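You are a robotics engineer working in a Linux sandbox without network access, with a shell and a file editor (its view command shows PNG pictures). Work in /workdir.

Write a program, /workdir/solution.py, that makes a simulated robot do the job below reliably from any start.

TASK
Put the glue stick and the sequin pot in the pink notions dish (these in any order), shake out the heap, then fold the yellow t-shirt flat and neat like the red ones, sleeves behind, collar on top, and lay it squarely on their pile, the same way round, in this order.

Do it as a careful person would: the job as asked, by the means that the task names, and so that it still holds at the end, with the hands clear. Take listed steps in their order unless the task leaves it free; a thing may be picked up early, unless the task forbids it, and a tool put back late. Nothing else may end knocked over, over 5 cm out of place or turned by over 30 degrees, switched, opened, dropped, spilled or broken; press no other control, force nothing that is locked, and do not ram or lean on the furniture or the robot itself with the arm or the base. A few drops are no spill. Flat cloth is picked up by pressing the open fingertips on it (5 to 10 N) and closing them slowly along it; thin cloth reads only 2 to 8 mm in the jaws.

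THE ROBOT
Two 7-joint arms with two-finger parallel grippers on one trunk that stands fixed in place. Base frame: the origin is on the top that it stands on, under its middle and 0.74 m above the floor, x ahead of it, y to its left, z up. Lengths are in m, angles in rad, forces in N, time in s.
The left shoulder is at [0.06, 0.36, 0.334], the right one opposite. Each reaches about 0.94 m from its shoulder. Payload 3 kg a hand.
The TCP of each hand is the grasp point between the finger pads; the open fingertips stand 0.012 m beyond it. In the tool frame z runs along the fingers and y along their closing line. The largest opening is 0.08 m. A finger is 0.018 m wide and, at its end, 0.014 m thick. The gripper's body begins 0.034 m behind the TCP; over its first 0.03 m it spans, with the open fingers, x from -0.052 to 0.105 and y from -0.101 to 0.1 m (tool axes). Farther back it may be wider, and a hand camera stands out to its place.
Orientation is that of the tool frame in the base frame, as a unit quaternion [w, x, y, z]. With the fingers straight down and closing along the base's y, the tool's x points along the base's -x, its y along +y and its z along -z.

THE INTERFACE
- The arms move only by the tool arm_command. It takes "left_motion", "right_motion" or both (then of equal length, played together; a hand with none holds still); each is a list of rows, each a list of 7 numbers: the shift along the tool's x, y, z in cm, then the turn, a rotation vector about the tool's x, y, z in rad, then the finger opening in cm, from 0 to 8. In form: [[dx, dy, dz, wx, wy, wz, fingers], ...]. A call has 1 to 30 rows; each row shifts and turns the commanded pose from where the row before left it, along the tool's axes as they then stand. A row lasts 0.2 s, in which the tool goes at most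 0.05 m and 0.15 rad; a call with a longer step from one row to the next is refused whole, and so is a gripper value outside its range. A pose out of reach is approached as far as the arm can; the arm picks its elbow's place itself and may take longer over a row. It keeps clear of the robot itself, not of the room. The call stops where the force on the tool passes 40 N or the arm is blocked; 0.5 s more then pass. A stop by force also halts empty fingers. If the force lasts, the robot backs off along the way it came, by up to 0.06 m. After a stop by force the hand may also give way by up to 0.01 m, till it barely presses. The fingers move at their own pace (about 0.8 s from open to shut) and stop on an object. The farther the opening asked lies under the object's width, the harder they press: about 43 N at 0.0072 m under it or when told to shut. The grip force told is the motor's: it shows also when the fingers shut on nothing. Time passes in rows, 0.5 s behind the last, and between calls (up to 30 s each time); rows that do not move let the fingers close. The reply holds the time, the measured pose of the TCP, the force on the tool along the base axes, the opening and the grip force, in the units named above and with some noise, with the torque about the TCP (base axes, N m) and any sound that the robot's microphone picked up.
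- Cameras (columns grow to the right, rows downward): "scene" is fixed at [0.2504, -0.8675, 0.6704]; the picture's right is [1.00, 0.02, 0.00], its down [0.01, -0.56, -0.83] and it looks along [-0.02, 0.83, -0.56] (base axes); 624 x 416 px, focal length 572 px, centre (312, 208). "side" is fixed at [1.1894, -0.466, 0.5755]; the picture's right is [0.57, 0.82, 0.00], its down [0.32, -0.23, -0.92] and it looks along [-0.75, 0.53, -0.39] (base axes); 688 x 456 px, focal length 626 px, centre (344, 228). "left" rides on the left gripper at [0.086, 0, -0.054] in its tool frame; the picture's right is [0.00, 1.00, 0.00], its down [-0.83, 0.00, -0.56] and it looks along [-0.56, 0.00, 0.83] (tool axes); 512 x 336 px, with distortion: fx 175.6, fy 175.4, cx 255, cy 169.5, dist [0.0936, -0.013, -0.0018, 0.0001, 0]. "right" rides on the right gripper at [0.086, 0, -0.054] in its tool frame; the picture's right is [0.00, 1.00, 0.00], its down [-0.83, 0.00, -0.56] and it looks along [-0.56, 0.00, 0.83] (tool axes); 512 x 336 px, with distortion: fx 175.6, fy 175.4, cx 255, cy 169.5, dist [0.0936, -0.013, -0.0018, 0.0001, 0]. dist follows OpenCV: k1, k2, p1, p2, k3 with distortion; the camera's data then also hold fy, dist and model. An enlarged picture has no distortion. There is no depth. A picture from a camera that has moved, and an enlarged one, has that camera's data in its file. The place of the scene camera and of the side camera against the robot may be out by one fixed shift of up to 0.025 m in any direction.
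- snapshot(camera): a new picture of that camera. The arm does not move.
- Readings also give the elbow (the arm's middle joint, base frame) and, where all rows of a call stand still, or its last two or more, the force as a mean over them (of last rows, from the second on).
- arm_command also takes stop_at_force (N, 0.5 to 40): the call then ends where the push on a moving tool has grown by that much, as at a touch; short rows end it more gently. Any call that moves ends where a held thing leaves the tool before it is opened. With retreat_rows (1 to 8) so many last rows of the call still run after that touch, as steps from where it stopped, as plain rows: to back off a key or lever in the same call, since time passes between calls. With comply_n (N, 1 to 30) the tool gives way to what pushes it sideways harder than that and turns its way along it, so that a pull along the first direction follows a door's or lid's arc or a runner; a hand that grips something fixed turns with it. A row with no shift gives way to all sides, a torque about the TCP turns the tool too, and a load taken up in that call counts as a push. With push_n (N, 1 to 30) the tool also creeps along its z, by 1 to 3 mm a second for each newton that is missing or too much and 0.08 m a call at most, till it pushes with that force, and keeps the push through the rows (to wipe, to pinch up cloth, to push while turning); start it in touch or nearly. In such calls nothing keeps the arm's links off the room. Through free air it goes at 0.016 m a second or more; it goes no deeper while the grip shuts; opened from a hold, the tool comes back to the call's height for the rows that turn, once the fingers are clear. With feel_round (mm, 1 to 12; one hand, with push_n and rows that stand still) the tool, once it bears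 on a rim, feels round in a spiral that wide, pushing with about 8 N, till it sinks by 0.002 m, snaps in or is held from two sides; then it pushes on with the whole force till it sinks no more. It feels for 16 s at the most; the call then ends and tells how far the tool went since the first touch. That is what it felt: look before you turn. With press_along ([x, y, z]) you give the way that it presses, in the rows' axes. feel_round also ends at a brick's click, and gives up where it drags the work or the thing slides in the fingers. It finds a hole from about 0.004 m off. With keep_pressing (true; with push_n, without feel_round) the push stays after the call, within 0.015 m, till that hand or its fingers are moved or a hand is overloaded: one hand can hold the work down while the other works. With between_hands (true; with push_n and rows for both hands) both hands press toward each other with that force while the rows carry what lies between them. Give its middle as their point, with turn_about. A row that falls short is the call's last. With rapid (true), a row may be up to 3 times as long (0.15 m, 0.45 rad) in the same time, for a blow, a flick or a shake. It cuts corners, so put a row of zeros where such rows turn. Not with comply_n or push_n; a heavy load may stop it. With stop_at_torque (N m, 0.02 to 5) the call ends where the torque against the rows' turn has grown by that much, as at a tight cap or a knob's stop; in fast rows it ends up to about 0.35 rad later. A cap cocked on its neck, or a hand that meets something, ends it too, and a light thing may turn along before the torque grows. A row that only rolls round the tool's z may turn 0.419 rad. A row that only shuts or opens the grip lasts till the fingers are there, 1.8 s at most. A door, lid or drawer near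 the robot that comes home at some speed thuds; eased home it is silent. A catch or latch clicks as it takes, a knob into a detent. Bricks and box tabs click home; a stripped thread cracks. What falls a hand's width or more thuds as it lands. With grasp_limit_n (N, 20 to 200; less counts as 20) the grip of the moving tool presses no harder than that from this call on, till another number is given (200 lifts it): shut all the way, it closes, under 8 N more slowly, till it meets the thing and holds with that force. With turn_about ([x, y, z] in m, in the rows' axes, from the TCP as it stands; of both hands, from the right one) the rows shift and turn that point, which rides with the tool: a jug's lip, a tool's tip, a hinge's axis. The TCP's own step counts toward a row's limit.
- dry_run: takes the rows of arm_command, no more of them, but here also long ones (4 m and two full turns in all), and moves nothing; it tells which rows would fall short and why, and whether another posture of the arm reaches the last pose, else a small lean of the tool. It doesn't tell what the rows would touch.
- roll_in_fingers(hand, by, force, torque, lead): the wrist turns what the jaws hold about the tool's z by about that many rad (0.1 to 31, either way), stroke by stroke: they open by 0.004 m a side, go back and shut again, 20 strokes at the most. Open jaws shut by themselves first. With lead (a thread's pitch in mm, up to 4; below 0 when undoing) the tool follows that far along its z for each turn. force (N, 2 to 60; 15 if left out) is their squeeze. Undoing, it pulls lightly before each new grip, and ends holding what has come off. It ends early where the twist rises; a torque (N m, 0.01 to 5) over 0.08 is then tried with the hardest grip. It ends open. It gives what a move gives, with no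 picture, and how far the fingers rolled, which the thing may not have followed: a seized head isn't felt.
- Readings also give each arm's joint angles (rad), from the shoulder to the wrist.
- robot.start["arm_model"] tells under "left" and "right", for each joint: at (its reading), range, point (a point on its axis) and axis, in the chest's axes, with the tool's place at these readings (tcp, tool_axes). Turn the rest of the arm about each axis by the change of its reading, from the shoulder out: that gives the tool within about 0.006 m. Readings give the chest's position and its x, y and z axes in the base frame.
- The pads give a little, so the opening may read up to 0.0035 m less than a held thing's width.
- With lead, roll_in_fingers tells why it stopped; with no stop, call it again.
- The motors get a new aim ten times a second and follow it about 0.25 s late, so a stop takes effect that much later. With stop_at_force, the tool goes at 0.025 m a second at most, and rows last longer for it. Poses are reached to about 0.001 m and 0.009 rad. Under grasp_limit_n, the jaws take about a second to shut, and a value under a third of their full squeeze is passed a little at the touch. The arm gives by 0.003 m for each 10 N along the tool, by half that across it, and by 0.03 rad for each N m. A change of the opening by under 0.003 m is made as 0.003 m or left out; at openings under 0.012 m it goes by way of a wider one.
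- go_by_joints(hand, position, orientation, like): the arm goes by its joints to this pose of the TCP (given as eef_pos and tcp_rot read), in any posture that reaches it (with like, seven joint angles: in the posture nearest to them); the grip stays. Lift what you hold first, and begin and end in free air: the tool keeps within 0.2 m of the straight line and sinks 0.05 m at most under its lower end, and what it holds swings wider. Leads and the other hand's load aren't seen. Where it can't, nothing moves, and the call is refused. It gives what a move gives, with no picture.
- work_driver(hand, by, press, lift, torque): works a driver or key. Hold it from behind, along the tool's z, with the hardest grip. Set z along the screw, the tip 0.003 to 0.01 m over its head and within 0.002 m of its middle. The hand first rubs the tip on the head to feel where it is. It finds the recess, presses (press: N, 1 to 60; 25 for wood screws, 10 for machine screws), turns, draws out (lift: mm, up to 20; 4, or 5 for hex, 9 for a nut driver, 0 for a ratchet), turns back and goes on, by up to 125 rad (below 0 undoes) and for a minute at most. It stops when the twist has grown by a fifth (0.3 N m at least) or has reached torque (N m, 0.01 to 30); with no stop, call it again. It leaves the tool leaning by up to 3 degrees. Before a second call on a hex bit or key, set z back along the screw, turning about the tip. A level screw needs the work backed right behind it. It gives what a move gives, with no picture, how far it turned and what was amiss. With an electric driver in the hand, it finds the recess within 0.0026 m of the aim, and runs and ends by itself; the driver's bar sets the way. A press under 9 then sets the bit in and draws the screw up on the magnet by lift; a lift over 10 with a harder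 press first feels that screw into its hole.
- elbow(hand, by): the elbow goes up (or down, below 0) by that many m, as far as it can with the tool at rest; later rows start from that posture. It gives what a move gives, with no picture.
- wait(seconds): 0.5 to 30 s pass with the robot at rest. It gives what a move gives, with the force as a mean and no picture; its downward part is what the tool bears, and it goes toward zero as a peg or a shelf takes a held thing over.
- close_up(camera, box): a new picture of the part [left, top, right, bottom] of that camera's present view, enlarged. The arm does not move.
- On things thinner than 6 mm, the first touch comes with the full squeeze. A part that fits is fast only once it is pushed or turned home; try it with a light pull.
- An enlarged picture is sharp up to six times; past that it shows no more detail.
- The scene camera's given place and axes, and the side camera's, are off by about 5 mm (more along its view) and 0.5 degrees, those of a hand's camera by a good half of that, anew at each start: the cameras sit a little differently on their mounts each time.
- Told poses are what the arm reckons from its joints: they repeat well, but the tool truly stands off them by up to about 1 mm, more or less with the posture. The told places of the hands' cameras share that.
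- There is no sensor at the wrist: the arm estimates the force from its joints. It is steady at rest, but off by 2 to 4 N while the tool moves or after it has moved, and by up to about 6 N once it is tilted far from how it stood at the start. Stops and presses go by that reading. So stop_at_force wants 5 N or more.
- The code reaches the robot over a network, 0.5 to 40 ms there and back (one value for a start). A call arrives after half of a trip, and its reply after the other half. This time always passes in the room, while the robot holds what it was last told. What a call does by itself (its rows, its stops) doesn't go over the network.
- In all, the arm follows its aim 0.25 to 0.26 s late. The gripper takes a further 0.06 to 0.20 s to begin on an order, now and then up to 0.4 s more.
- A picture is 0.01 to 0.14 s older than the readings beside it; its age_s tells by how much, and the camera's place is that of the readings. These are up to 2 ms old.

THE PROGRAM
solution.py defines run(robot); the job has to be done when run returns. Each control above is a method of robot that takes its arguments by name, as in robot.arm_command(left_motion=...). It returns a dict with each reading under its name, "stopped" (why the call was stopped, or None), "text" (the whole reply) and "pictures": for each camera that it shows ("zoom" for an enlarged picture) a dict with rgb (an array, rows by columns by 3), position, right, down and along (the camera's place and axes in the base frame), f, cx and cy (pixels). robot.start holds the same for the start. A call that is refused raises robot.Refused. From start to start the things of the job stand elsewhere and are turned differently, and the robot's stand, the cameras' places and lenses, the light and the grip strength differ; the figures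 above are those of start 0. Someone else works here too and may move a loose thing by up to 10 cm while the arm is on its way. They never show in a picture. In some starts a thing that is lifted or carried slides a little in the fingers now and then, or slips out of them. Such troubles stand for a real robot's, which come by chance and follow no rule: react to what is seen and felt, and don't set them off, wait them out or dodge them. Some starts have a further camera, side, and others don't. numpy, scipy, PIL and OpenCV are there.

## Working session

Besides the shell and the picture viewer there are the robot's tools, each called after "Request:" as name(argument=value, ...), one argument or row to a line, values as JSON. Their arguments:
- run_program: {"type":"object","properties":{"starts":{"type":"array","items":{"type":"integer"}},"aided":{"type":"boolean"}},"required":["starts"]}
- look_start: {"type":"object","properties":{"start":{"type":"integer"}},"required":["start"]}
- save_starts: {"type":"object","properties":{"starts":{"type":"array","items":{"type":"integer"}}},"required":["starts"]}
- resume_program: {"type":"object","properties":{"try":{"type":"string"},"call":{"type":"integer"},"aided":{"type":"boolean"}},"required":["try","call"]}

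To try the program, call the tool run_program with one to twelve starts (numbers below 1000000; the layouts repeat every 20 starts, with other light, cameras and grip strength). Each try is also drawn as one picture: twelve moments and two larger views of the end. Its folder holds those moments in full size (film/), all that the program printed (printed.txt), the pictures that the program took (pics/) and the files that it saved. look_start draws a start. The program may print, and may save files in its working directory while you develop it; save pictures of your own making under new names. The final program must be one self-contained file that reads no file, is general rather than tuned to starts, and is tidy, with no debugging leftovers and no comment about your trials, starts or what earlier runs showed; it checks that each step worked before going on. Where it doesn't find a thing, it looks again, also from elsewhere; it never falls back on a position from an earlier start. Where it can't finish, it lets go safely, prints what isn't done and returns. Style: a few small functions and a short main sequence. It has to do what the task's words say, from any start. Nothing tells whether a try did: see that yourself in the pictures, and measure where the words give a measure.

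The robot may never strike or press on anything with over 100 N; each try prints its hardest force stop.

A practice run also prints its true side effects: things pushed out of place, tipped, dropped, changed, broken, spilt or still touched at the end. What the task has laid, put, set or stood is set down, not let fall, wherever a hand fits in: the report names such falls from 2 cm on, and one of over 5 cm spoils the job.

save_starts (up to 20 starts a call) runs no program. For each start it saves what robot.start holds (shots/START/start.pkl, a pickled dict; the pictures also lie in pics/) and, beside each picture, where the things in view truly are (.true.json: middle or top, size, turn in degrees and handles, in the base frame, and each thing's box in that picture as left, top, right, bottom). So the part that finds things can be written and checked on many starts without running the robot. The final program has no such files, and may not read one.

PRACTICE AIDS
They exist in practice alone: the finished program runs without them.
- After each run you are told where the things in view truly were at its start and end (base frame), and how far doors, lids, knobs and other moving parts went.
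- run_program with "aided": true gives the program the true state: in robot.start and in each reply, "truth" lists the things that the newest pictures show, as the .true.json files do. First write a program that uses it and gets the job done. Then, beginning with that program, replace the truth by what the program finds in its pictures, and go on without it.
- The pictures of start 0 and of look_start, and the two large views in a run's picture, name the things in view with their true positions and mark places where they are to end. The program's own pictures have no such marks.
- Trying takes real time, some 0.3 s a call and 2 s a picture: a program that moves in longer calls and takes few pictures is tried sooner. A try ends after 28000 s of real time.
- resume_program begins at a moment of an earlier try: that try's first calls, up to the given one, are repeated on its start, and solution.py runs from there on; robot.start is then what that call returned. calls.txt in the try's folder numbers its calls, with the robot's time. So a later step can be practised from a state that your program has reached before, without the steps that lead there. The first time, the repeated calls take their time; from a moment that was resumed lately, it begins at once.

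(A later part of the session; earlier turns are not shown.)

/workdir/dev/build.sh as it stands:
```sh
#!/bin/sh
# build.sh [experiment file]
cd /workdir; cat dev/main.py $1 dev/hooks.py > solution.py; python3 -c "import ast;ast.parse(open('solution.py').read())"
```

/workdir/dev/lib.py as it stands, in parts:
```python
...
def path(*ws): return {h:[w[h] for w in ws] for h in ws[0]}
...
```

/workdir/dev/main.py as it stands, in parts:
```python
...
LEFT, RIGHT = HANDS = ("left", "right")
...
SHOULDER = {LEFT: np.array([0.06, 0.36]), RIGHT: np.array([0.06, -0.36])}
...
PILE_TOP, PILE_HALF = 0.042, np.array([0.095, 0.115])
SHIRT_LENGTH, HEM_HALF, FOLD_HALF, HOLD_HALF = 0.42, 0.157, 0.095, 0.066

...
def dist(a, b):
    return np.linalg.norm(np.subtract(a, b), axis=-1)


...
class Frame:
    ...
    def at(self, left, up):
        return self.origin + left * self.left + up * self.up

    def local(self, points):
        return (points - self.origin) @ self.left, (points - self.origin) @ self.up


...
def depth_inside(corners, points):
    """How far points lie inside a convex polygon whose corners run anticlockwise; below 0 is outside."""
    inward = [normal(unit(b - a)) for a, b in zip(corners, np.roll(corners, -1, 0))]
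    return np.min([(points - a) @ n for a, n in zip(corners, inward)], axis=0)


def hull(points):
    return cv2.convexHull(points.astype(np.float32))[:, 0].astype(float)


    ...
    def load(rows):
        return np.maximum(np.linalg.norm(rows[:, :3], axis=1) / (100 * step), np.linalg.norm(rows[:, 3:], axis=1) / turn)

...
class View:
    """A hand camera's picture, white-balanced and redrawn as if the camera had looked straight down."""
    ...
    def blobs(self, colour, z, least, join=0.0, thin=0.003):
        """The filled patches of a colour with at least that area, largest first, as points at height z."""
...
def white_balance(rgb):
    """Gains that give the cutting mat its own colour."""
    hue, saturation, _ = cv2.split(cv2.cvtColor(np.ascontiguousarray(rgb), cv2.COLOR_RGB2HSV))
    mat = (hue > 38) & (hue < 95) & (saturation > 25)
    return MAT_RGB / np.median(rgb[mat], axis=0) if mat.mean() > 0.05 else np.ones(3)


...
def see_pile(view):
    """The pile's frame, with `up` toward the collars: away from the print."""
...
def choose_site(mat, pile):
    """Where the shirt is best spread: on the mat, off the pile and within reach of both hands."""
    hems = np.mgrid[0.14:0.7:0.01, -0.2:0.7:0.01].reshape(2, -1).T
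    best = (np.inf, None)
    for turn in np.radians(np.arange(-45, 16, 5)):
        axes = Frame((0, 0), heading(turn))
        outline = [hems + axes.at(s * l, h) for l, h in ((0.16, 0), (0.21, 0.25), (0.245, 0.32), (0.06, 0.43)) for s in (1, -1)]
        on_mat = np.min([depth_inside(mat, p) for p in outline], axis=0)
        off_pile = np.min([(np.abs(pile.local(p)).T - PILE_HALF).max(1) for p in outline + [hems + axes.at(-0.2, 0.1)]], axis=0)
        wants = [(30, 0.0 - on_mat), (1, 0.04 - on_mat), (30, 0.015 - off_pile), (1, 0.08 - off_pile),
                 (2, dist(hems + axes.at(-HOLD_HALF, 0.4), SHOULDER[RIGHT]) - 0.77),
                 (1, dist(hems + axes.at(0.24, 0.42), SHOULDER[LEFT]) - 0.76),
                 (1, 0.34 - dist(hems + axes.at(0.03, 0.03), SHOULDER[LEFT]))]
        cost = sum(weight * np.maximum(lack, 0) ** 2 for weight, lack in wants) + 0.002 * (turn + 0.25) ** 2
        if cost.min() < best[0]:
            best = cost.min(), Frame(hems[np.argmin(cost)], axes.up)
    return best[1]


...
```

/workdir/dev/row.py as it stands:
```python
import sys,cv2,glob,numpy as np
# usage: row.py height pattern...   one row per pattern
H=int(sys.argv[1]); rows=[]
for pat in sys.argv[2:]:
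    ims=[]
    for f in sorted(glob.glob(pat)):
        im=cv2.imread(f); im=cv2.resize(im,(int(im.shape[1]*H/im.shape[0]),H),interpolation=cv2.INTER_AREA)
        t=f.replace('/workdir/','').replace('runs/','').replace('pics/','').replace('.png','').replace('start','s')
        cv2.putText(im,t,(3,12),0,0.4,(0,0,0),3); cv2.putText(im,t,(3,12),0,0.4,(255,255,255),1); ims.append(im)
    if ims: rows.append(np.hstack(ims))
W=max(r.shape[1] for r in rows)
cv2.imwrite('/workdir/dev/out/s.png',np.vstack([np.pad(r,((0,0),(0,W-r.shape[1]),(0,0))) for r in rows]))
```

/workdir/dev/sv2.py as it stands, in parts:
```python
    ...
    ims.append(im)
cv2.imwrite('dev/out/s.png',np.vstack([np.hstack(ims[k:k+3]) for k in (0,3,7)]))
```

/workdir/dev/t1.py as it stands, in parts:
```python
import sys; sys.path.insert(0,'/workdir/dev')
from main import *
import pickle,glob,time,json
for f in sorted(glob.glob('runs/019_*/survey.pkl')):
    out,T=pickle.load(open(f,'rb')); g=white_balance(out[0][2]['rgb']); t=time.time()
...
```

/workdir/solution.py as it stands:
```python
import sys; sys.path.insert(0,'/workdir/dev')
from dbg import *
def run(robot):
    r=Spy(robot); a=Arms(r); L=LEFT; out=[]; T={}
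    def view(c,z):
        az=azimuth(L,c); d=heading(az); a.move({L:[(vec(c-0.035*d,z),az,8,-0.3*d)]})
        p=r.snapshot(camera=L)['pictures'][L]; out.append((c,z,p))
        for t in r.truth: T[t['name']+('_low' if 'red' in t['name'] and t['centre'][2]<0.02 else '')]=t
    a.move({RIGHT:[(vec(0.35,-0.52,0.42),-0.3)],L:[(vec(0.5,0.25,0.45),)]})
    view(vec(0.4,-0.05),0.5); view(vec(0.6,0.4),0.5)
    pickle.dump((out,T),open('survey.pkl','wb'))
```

```bash
cd /workdir && sed -i 's/picture.get("dist") or \[0\] \* 5/picture.get("dist", np.zeros(5))/' dev/main.py && python3 dev/t1.py
```

```text
start20 dish [3. 3.] 1 pile [ 0.254 -0.048] 44 [-3.  0.] None [ 3. -1.] [-2. -5.] site [0.34 0.44] -35 r0.77 6 0.2
start23 dish [-8.  3.] 1 pile [ 0.498 -0.041] 87 [-0.  0.] None [-1.  0.] [  5. -17.] site [ 0.28 -0.03] -10 r0.63 7 0.1
start24 dish [1. 4.] -0 pile [ 0.29 -0.  ] 49 [-7. -4.] [-13.   3.] [-3. -0.] [-0. -3.] site [0.33 0.51] -40 r0.78 5 0.1
start26 dish [-5.  8.] 1 pile [0.385 0.019] 89 None [-8.  0.] [-2.  8.] [-8. -9.] site [0.15 0.01] 0 r0.58 7 0.1
start29 dish [2. 3.] 1 pile [ 0.324 -0.032] 39 [-8.  1.] [-9.  6.] [-1. -1.] [ 3. -4.] site [0.34 0.45] -35 r0.78 5 0.1
start30 dish [ 0. -1.] 1 pile [ 0.313 -0.099] 51 [8. 1.] [-8.  4.] [ 7. -0.] [-2. -8.] site [0.35 0.31] -25 r0.76 7 0.2
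start31 dish [7. 0.] 0 pile [ 0.354 -0.071] 58 [ 2. -4.] [-7.  8.] [ 5. -3.] [7. 2.] site [0.34 0.45] -35 r0.78 5 0.1
start33 dish [ 5. -3.] 0 pile [ 0.341 -0.031] 46 [ 9. -1.] [-1.  7.] [10. -5.] [ 8. -9.] site [0.14 0.02] -15 r0.50 5 0.1
start37 dish [4. 6.] -1 pile [ 0.262 -0.049] 43 [ 4. -1.] None [ 5. -1.] [-6. -1.] site [0.34 0.44] -35 r0.77 7 0.1
start38 dish [-2.  5.] -0 pile [0.376 0.004] 79 None [ 1. -3.] [-1.  2.] [ -5. -11.] site [0.14 0.01] -10 r0.52 6 0.1
False (array([0.79560936, 0.24597554]), np.float64(-178.93350086595512), True, array([[-0.16139088, -0.1621004 ],
       [ 0.16196099,  0.16125146]]), np.float64(0.43491335497323347)) 0.06818485260009766
False (array([0.76537614, 0.26229326]), np.float64(173.1616170040105), False, array([[-0.16018802, -0.15888476],
       [ 0.16183204,  0.15815817]]), np.float64(0.399588054298863)) 0.06131482124328613
False None 0.044293880462646484
```

```bash
cd /workdir && python3 - <<'E'
s=open('dev/main.py').read()
old=s[s.index("        outline = [hems + axes.at(s * l, h)"):s.index("        wants = [")]
new='''        outline = [hems + axes.at(s * l, h) for s in (1, -1) for l, h in SHIRT_OUTLINE]
        on_mat = np.min([depth_inside(mat, p) for p in outline], axis=0)
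        off_pile = np.min([(np.abs(pile.local(p)).T - PILE_HALF).max(1) for p in outline], axis=0)
'''
s=s.replace(old,new)
s=s.replace('''SHIRT_LENGTH, HEM_HALF''','''SHIRT_OUTLINE = [(0.05, 0), (0.16, 0), (0.19, 0.1), (0.05, 0.2), (0.21, 0.25), (0.245, 0.32), (0.06, 0.43)]
SHIRT_LENGTH, HEM_HALF''',1)
open('dev/main.py','w').write(s)
E
python3 dev/t1.py; cat > dev/t2.py <<'E'
import sys; sys.path.insert(0,'/workdir/dev')
from main import *
import pickle,glob
ims=[]
for f in sorted(glob.glob('runs/019_*/survey.pkl')):
    out,T=pickle.load(open(f,'rb')); g=white_balance(out[0][2]['rgb'])
    V=[View(p,g) for c,z,p in out]
    mat=cv2.approxPolyDP(hull(np.vstack([v.blobs('green',0,0.1,thin=0.012)[0] for v in V])).astype(np.float32),0.008,True)[:,0].astype(float)
    p=see_pile(V[0]); site=choose_site(mat,p)
    im=np.zeros((300,380,3),np.uint8); px=lambda q:(int((0.95-q[1])*220),int((1.15-q[0])*220))
    def poly(P,c): cv2.polylines(im,[np.array([px(q) for q in P])],True,c,1)
    poly(mat,(0,255,0)); poly([p.at(a*.095,b*.115) for a,b in ((1,1),(1,-1),(-1,-1),(-1,1))],(0,0,255))
    O=[(0.16,0),(0.16,0.25),(0.21,0.27),(0.245,0.33),(0.06,0.43)]
    poly([site.at(l,h) for l,h in O]+[site.at(-l,h) for l,h in O[::-1]],(0,255,255))
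    for h in HANDS: cv2.circle(im,px(SHOULDER[h]),18,(255,255,255),1)
    cv2.circle(im,px((0,0)),11,(255,255,255),1); cv2.putText(im,f[14:16],(5,15),0,0.5,(255,255,255)); ims.append(im)
cv2.imwrite('dev/out/s.png',np.vstack([np.hstack(ims[:5]),np.hstack(ims[5:])]))
E
python3 dev/t2.py
```

```text
start20 dish [3. 3.] 1 pile [ 0.254 -0.048] 44 [-3.  0.] None [ 3. -1.] [-2. -5.] site [0.34 0.44] -35 r0.77 6 0.2
start23 dish [-8.  3.] 1 pile [ 0.498 -0.041] 87 [-0.  0.] None [-1.  0.] [  5. -17.] site [0.3  0.53] -40 r0.77 7 0.1
start24 dish [1. 4.] -0 pile [ 0.29 -0.  ] 49 [-7. -4.] [-13.   3.] [-3. -0.] [-0. -3.] site [0.33 0.51] -40 r0.78 5 0.1
start26 dish [-5.  8.] 1 pile [0.385 0.019] 89 None [-8.  0.] [-2.  8.] [-8. -9.] site [0.2  0.63] -45 r0.76 7 0.1
start29 dish [2. 3.] 1 pile [ 0.324 -0.032] 39 [-8.  1.] [-9.  6.] [-1. -1.] [ 3. -4.] site [0.34 0.45] -35 r0.78 5 0.1
start30 dish [ 0. -1.] 1 pile [ 0.313 -0.099] 51 [8. 1.] [-8.  4.] [ 7. -0.] [-2. -8.] site [0.35 0.3 ] -25 r0.76 7 0.1
start31 dish [7. 0.] 0 pile [ 0.354 -0.071] 58 [ 2. -4.] [-7.  8.] [ 5. -3.] [7. 2.] site [0.34 0.45] -35 r0.78 5 0.1
start33 dish [ 5. -3.] 0 pile [ 0.341 -0.031] 46 [ 9. -1.] [-1.  7.] [10. -5.] [ 8. -9.] site [0.34 0.5 ] -40 r0.78 5 0.1
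start37 dish [4. 6.] -1 pile [ 0.262 -0.049] 43 [ 4. -1.] None [ 5. -1.] [-6. -1.] site [0.34 0.44] -35 r0.77 7 0.1
start38 dish [-2.  5.] -0 pile [0.376 0.004] 79 None [ 1. -3.] [-1.  2.] [ -5. -11.] site [0.2  0.64] -45 r0.77 6 0.1
False (array([0.79560936, 0.24597554]), np.float64(-178.93350086595512), True, array([[-0.16139088, -0.1621004 ],
       [ 0.16196099,  0.16125146]]), np.float64(0.43491335497323347)) 0.06394052505493164
False (array([0.76537614, 0.26229326]), np.float64(173.1616170040105), False, array([[-0.16018802, -0.15888476],
       [ 0.16183204,  0.15815817]]), np.float64(0.399588054298863)) 0.0534520149230957
False None 0.0423588752746582
```

View /workdir/dev/out/s.png

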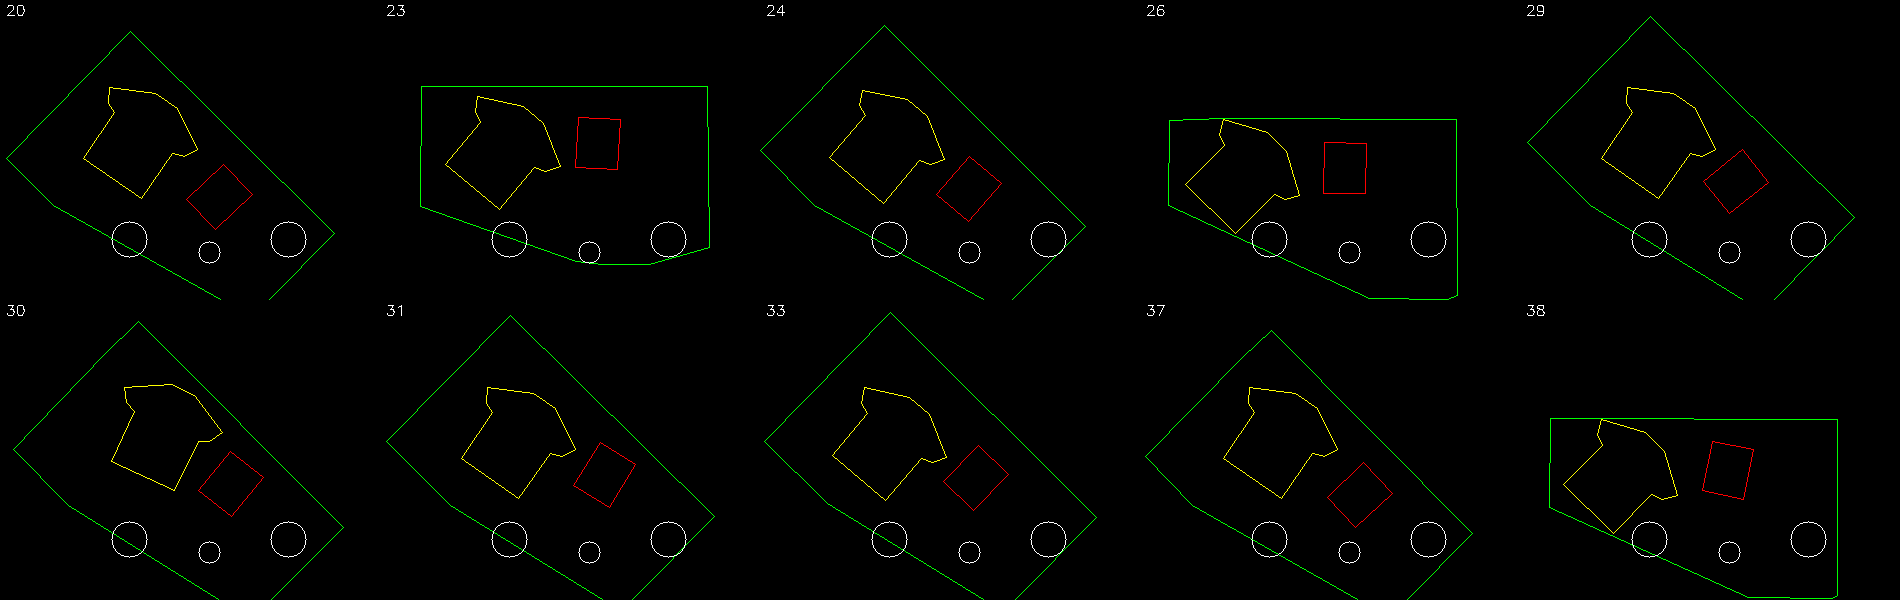

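```bash
cd /workdir && python3 - <<'E'
s=open('dev/main.py').read()
old=s[s.index("        wants = ["):s.index("        cost = sum(weight")]
new='''        def away(hand, left, up):
            return dist(hems + axes.at(left, up), SHOULDER[hand])

        wants = [(30, 0.0 - on_mat), (1, 0.04 - on_mat), (30, 0.015 - off_pile), (1, 0.06 - off_pile),
                 (1, away(RIGHT, -HOLD_HALF, 0.4) - 0.77), (1, away(LEFT, 0.24, 0.33) - 0.76),
                 (3, away(RIGHT, -HEM_HALF, 0) - 0.72), (3, 0.27 - away(LEFT, -HEM_HALF, 0)),
                 (1, 0.3 - away(LEFT, 0.03, 0.03))]
'''
s=s.replace(old,new)
open('dev/main.py','w').write(s)
E
python3 dev/t1.py | grep -o 'start..\|site.*' | paste - -; python3 dev/t2.py
```

```text
start20	site [0.32 0.31] -20 r0.77 6 0.2
start23	site [ 0.14 -0.14] -45 r0.33 7 0.1
start24	site [0.35 0.35] -25 r0.79 5 0.1
start26	site [0.14 0.22] -40 r0.44 7 0.1
start29	site [0.4  0.37] -35 r0.77 5 0.1
start30	site [0.32 0.29] -20 r0.76 7 0.1
start31	site [0.37 0.3 ] -25 r0.78 5 0.1
start33	site [0.37 0.36] -30 r0.78 5 0.1
start37	site [0.34 0.34] -25 r0.77 7 0.1
start38	site [0.14 0.21] -40 r0.43 6 0.1
```

View /workdir/dev/out/s.png

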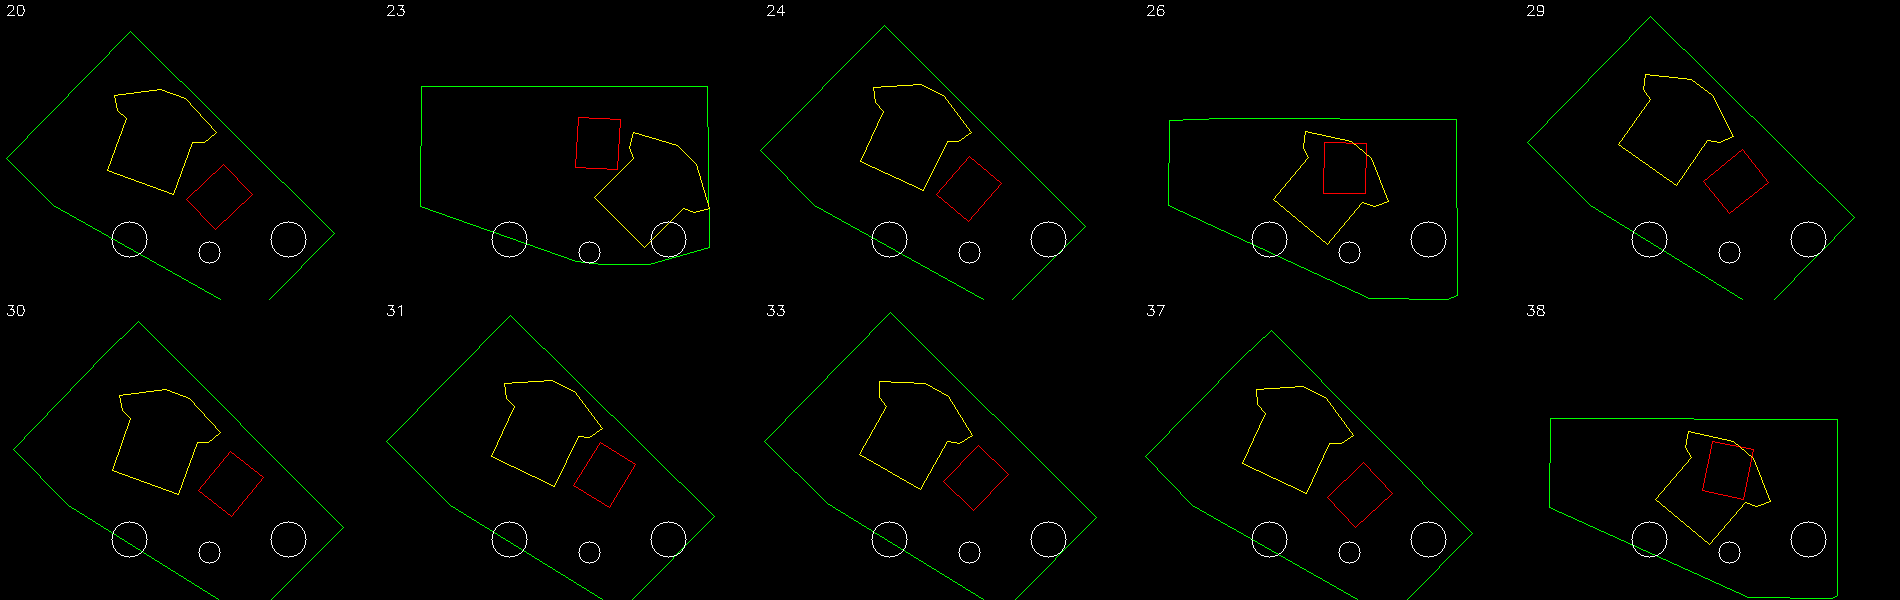

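```bash
cd /workdir && python3 - <<'E'
s=open('dev/main.py').read()
s=s.replace("np.mgrid[0.14:0.7:0.01, -0.2:0.7:0.01]","np.mgrid[0.2:0.55:0.01, 0.25:0.55:0.01]").replace("np.arange(-45, 16, 5)","np.arange(-40, 31, 5)")
open('dev/main.py','w').write(s)
E
python3 dev/t1.py | grep -o 'start..\|site.*' | paste - -; python3 dev/t2.py; sh dev/build.sh
```

```text
start20	site [0.32 0.31] -20 r0.77 6 0.2
start23	site [0.29 0.36] -10 r0.85 7 0.1
start24	site [0.35 0.35] -25 r0.79 5 0.1
start26	site [0.21 0.28] -40 r0.53 7 0.1
start29	site [0.4  0.37] -35 r0.77 5 0.1
start30	site [0.32 0.29] -20 r0.76 7 0.1
start31	site [0.37 0.3 ] -25 r0.78 5 0.1
start33	site [0.37 0.36] -30 r0.78 5 0.1
start37	site [0.34 0.34] -25 r0.77 7 0.1
start38	site [0.21 0.25] -35 r0.55 6 0.1
```

Request:
run_program(
  starts=[2,4,0,10],
  aided=true,
)

```text
start 2: the program ran to its end; ended at 480 s after 231 calls; force stops 10, the hardest at 40 N; side effects: none; picture: runs/020_start2/film.png
truly, at the start (base frame, m): glue stick middle [0.525, 0.009, 0.036], turned 42.0 degrees; pink notions dish top [0.216, -0.185, 0.004], turned 39.0 degrees; sequin pot middle [0.822, 0.307, 0.015], turned 50.0 degrees; yellow t-shirt middle [0.659, 0.16, 0.032], its own corners (two of the hem, then the upper outer ends) [[0.6, 0.212, 0.001], [0.658, 0.168, 0.001], [0.625, 0.056, 0.001], [0.675, 0.253, 0.001]], the middle of its top edge [0.703, 0.085, 0.005], 21% lying open
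truly, at the end (base frame, m): glue stick middle [0.243, -0.207, 0.04], turned -59.0 degrees; pink notions dish top [0.216, -0.186, 0.004], turned 40.0 degrees; sequin pot middle [0.208, -0.16, 0.019], turned -85.0 degrees; yellow t-shirt middle [0.578, 0.298, 0.011], its own corners (two of the hem, then the upper outer ends) [[0.734, 0.508, 0.046], [0.544, 0.302, 0.016], [0.349, 0.195, 0.005], [0.567, 0.307, 0.001]], the middle of its top edge [0.546, 0.13, 0.029], 46% lying open; quilting frame front left post lock middle [0.848, 0.871, 0.125], turned to -0.0 degrees (shut 0.0, open 80.0)
truly, parts that move: brown carton back bottom flap turns from 90 (shut) to 0 (open) degrees: 0 at the start, 0 to 0 on the way, 0 at the end; brown carton right bottom flap turns from 90 (shut) to 0 (open) degrees: -0 at the start, -0 to -0 on the way, -0 at the end; brown carton front bottom flap turns from 90 (shut) to 0 (open) degrees: 0 at the start, 0 to 0 on the way, 0 at the end; brown carton left bottom flap turns from 90 (shut) to 0 (open) degrees: 0 at the start, 0 to 0 on the way, 0 at the end; quilting frame front left post lock turns from 0 (shut) to 80 (open) degrees: -0 at the start, -0 to -0 on the way, -0 at the end

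start 4: the program ran to its end; ended at 585 s after 267 calls; force stops 8, the hardest at 50 N; side effects: none; picture: runs/020_start4/film.png
truly, at the start (base frame, m): glue stick middle [0.514, 0.021, 0.036], turned 56.0 degrees; pink notions dish top [0.178, -0.179, 0.004], turned 47.0 degrees; sequin pot middle [0.786, 0.359, 0.015], turned 42.0 degrees; yellow t-shirt middle [0.624, 0.195, 0.032], its own corners (two of the hem, then the upper outer ends) [[0.565, 0.248, 0.001], [0.622, 0.204, 0.001], [0.589, 0.091, 0.001], [0.639, 0.288, 0.001]], the middle of its top edge [0.667, 0.121, 0.005], 21% lying open; folded red t-shirt middle [0.294, 0.001, 0.031], turned 51.0 degrees; folded red t-shirt middle [0.296, 0.005, 0.01], turned 49.0 degrees
truly, at the end (base frame, m): glue stick middle [0.205, -0.192, 0.04], turned -40.0 degrees; pink notions dish top [0.178, -0.179, 0.004], turned 47.0 degrees; sequin pot middle [0.165, -0.153, 0.019], turned -90.0 degrees; yellow t-shirt middle [0.5, 0.252, 0.006], its own corners (two of the hem, then the upper outer ends) [[0.354, 0.03, 0.029], [0.58, 0.195, 0.016], [0.542, 0.492, 0.009], [0.632, 0.085, 0.001]], the middle of its top edge [0.641, 0.341, 0.004], 61% lying open; folded red t-shirt middle [0.254, -0.007, 0.01], turned 56.0 degrees; folded red t-shirt middle [0.233, -0.017, 0.031], turned 61.0 degrees; notions dish middle [0.178, -0.179, 0.014], turned 47.0 degrees; brown carton right bottom flap middle [0.27, -0.164, -0.15], turned to -0.0 degrees (shut 90.0, open 0.0); brown carton back bottom flap middle [0.248, -0.192, -0.144], turned to 0.0 degrees (shut 90.0, open 0.0); long fabric log middle [0.41, 0.021, -0.269], turned 45.0 degrees; long fabric log middle [0.468, 0.0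, -0.269], turned 45.0 degrees; small design board middle [0.449, 0.06, -0.282], turned 45.0 degrees; quilting frame front left post lock middle [0.812, 0.907, 0.125], turned to -0.0 degrees (shut 0.0, open 80.0); fabric square middle [0.563, 0.095, -0.269], turned 45.0 degrees
truly, parts that move: brown carton back bottom flap turns from 90 (shut) to 0 (open) degrees: 0 at the start, 0 to 0 on the way, 0 at the end; brown carton right bottom flap turns from 90 (shut) to 0 (open) degrees: -0 at the start, -0 to -0 on the way, -0 at the end; brown carton front bottom flap turns from 90 (shut) to 0 (open) degrees: 0 at the start, 0 to 0 on the way, 0 at the end; brown carton left bottom flap turns from 90 (shut) to 0 (open) degrees: 0 at the start, 0 to 0 on the way, 0 at the end; quilting frame front left post lock turns from 0 (shut) to 80 (open) degrees: -0 at the start, -0 to -0 on the way, -0 at the end

start 0: the program ran to its end; ended at 571 s after 257 calls; force stops 4, the hardest at 40 N; side effects: none; picture: runs/020_start0/film.png
truly, at the start (base frame, m): glue stick middle [0.455, -0.005, 0.036], turned 21.0 degrees; pink notions dish top [0.163, -0.217, 0.004], turned 44.0 degrees; sequin pot middle [0.714, 0.312, 0.015], turned 46.0 degrees; yellow t-shirt middle [0.571, 0.151, 0.032], its own corners (two of the hem, then the upper outer ends) [[0.63, 0.099, 0.001], [0.573, 0.143, 0.001], [0.606, 0.256, 0.001], [0.556, 0.058, 0.001]], the middle of its top edge [0.528, 0.226, 0.005], 21% lying open; folded red t-shirt middle [0.251, -0.049, 0.031], turned 44.0 degrees; folded red t-shirt middle [0.259, -0.043, 0.01], turned 42.0 degrees
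truly, at the end (base frame, m): glue stick middle [0.19, -0.232, 0.04], turned -73.0 degrees; pink notions dish top [0.163, -0.217, 0.004], turned 44.0 degrees; sequin pot middle [0.149, -0.19, 0.019], turned -85.0 degrees; yellow t-shirt middle [0.5, 0.231, 0.005], its own corners (two of the hem, then the upper outer ends) [[0.647, 0.012, 0.002], [0.734, 0.312, 0.003], [0.508, 0.486, 0.015], [0.336, 0.025, 0.011]], the middle of its top edge [0.493, 0.236, 0.006], 72% lying open; folded red t-shirt middle [0.251, -0.049, 0.031], turned 44.0 degrees; folded red t-shirt middle [0.259, -0.043, 0.01], turned 42.0 degrees; notions dish middle [0.163, -0.217, 0.014], turned 44.0 degrees; brown carton right bottom flap middle [0.235, -0.2, -0.15], turned to -0.0 degrees (shut 90.0, open 0.0); long fabric log middle [0.375, -0.014, -0.269], turned 45.0 degrees; brown carton back bottom flap middle [0.213, -0.227, -0.144], turned to 0.0 degrees (shut 90.0, open 0.0)
truly, parts that move: brown carton back bottom flap turns from 90 (shut) to 0 (open) degrees: 0 at the start, 0 to 0 on the way, 0 at the end; brown carton right bottom flap turns from 90 (shut) to 0 (open) degrees: -0 at the start, -0 to -0 on the way, -0 at the end; brown carton front bottom flap turns from 90 (shut) to 0 (open) degrees: 0 at the start, 0 to 0 on the way, 0 at the end; brown carton left bottom flap turns from 90 (shut) to 0 (open) degrees: 0 at the start, 0 to 0 on the way, 0 at the end; quilting frame front left post lock turns from 0 (shut) to 80 (open) degrees: -0 at the start, -0 to -0 on the way, -0 at the end

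start 10: the program ran to its end; ended at 629 s after 282 calls; force stops 6, the hardest at 40 N; side effects: none; picture: runs/020_start10/film.png
truly, at the start (base frame, m): glue stick middle [0.494, -0.034, 0.036], turned 38.0 degrees; pink notions dish top [0.183, -0.249, 0.004], turned 49.0 degrees; sequin pot middle [0.793, 0.271, 0.015], turned 68.0 degrees; yellow t-shirt middle [0.624, 0.125, 0.032], its own corners (two of the hem, then the upper outer ends) [[0.565, 0.177, 0.001], [0.622, 0.133, 0.001], [0.589, 0.02, 0.001], [0.639, 0.218, 0.001]], the middle of its top edge [0.667, 0.05, 0.005], 21% lying open
truly, at the end (base frame, m): glue stick middle [0.21, -0.261, 0.04], turned -49.0 degrees; pink notions dish top [0.181, -0.251, 0.004], turned 50.0 degrees; sequin pot middle [0.168, -0.224, 0.019], turned -54.0 degrees; yellow t-shirt middle [0.519, 0.286, 0.016], its own corners (two of the hem, then the upper outer ends) [[0.6, 0.201, 0.008], [0.469, 0.074, 0.003], [0.475, 0.138, 0.001], [0.64, 0.505, 0.022]], the middle of its top edge [0.519, 0.311, 0.027], 38% lying open; quilting frame front left post lock middle [0.812, 0.836, 0.125], turned to -0.0 degrees (shut 0.0, open 80.0)
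truly, parts that move: quilting frame front left post lock turns from 0 (shut) to 80 (open) degrees: -0 at the start, -0 to -0 on the way, -0 at the end
```

```bash
cd /workdir; grep -v '^   #' runs/020_start2/log.txt | cut -c1-200 | head -120; python3 dev/row.py 160 'runs/020_start2/top_0*.png' 'runs/020_start2/top_1*.png' 'runs/020_start4/top_0*.png' 'runs/020_start4/top_1*.png' 'runs/020_start0/top_0*.png' 'runs/020_start0/top_1*.png'
```

```text
< find_mat [[1.083, 0.354], [0.505, 0.925], [0.054, 0.476], [-0.269, -0.157], [0.156, -0.578]]
> put_in_dish at #7 ( sequin pot [[1.083, 0.354], [0.505, 0.925], [0.054, 0.476], [-0.269, -0.157], [0.156, -0.578]])
  ! #10 left hand out of reach, approached as far as the arm can: row 10 (row 10: the arm would meet the other arm; short by 0.015 m and 0.017 rad)
< find_from_above F(0.215,-0.189,-50)
< locate ([0.827, 0.304] None)
< take 0.018
  ! #27 left hand out of reach, approached as far as the arm can: row 9 (row 9: the arm would meet the other arm; short by 0.008 m and 0.087 rad)
< locate ([0.208, -0.171] None)
  ! #35 left hand out of reach, approached as far as the arm can: row 15 (row 15: the arm would meet the other arm; short by 0.013 m and 0.017 rad)
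< find_from_above F(0.215,-0.188,-50)
< put_in_dish None
> put_in_dish at #36 ( glue stick [[1.083, 0.354], [0.505, 0.925], [0.054, 0.476], [-0.269, -0.157], [0.156, -0.578]])
  ! #39 left hand out of reach, approached as far as the arm can: row 10 (row 10: the arm would meet the other arm; short by 0.013 m and 0.017 rad)
< find_from_above F(0.215,-0.189,-50)
< locate ([0.526, 0.006] None)
< take 0.052
< locate ([0.242, -0.21] None)
  ! #58 left hand out of reach, approached as far as the arm can: row 6 (row 6: the arm would meet the other arm; short by 0.012 m and 0.035 rad)
< find_from_above F(0.215,-0.188,-50)
< put_in_dish None
< find_from_above F(0.343,-0.045,131)
< choose_site F(0.400,0.370,-35)
look 1 at #65 face_up False
< find_hem None
> hang_by_one at #65 ( pts [0.68, 0.274])
  pinch True [3.6]
< hang_by_one True
look 2 at #74 face_up False
< find_hem None
> hang_by_two at #74 ( {[0.752, 0.478] [0.591, 0.128]} 0.330 4)
  pinch True [3.6, 3.6]
  ! #79 stopped in row 2 (right hand): the force on the tool changed by as much as was asked; the commanded pose now lies on the row's line, as far along as the tool got
< hang_by_two True
look 3 at #87 face_up False
< find_hem None
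> hang_by_two at #87 ( {[0.629, 0.511] [0.652, 0.084]} 0.330 4)
  pinch True [4.0, 4.0]
  ! #92 stopped in row 2 (left hand): the force on the tool changed by as much as was asked; the commanded pose now lies on the row's line, as far along as the tool got
< hang_by_two True
look 4 at #100 face_up False
< find_hem F(0.727,0.162,143)
> hang_by_one at #100 ( pts [0.36, 0.127])
  pinch True [3.6]
< hang_by_one True
look 5 at #109 face_up False
< find_hem None
> hang_by_two at #109 ( {[0.753, 0.497] [0.529, 0.115]} 0.330 4)
  pinch True [3.6, 4.0]
  ! #114 stopped in row 2 (right hand): the force on the tool changed by as much as was asked; the commanded pose now lies on the row's line, as far along as the tool got
< hang_by_two True
look 6 at #122 face_up False
< find_hem None
> hang_by_two at #122 ( {[0.628, 0.52] [0.65, 0.069]} 0.330 4)
  ! #123 stopped in row 18 (left hand): the force on the tool passed its limit at 40 N (the readings are from after the stop); the commanded pose is now the measured one
  pinch False [40.0, 40.0]
< hang_by_two False
look 7 at #128 face_up False
< find_hem None
> hang_by_one at #128 ( pts [0.332, 0.104])
  pinch True [4.0]
< hang_by_one True
look 8 at #137 face_up False
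< find_hem None
> hang_by_two at #137 ( {[0.742, 0.489] [0.372, 0.18]} 0.330 4)
  pinch True [4.0, 4.0]
< hang_by_two True
look 9 at #150 face_up False
< find_hem None
> hang_by_two at #150 ( {[0.724, 0.243] [0.337, 0.076]} 0.330 4)
  ! #151 stopped in row 22 (right hand): the force on the tool passed its limit at 40 N (the readings are from after the stop); the commanded pose is now the measured one
  pinch False [40.0, 40.0]
< hang_by_two False
look 10 at #156 face_up False
< find_hem None
> hang_by_one at #156 ( pts [0.595, 0.514])
  ! #157 stopped in row 14 (left hand): the force on the tool passed its limit at 40 N (the readings are from after the stop); the commanded pose is now the measured one
  pinch False [40.0]
< hang_by_one False
look 11 at #161 face_up False
< find_hem None
> hang_by_one at #161 ( pts [0.59, 0.512])
  pinch True [4.0]
< hang_by_one True
look 12 at #170 face_up False
< find_hem None
> hang_by_two at #170 ( {[0.751, 0.508] [0.377, 0.198]} 0.330 4)
  ! #171 stopped in row 20 (left hand): the force on the tool passed its limit at 40 N (the readings are from after the stop); the commanded pose is now the measured one
  pinch False [40.0, 40.0]
< hang_by_two False
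look 13 at #176 face_up False
< find_hem None
> hang_by_one at #176 ( pts [0.77, 0.519])
  ! #177 stopped in row 13 (left hand): the force on the tool passed its limit at 40 N (the readings are from after the stop); the commanded pose is now the measured one
  pinch False [40.0]
< hang_by_one False
look 14 at #181 face_up False
< find_hem None
> hang_by_one at #181 ( pts [0.769, 0.515])
  ! #184 stopped in row 1 (left hand): the force on the tool passed its limit at 40 N (the readings are from after the stop); the commanded pose is now the measured one
  pinch False [40.0]
< hang_by_one False
look 15 at #187 face_up False
< find_hem None
> hang_by_one at #187 ( pts [0.764, 0.523])
  ! #189 stopped in row 2 (left hand): the force on the tool passed its limit at 40 N (the readings are from after the stop); the commanded pose is now the measured one
  pinch True [8.0]
< hang_by_one True
look 16 at #196 face_up False
< find_hem None
> hang_by_two at #196 ( {[0.744, 0.517] [0.376, 0.197]} 0.330 4)
  ! #197 stopped in row 20 (left hand): the force on the tool passed its limit at 40 N (the readings are from after the stop); the commanded pose is now the measured one
  pinch False [40.0, 40.0]
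< hang_by_two False
look 17 at #202 face_up False
< find_hem None
> hang_by_one at #202 ( pts [0.757, 0.532])
  ! #205 stopped in row 1 (left hand): the force on the tool passed its limit at 40 N (the readings are from after the stop); the commanded pose is now the measured one
  pinch False [40.4]
< hang_by_one False
look 18 at #208 face_up False
```

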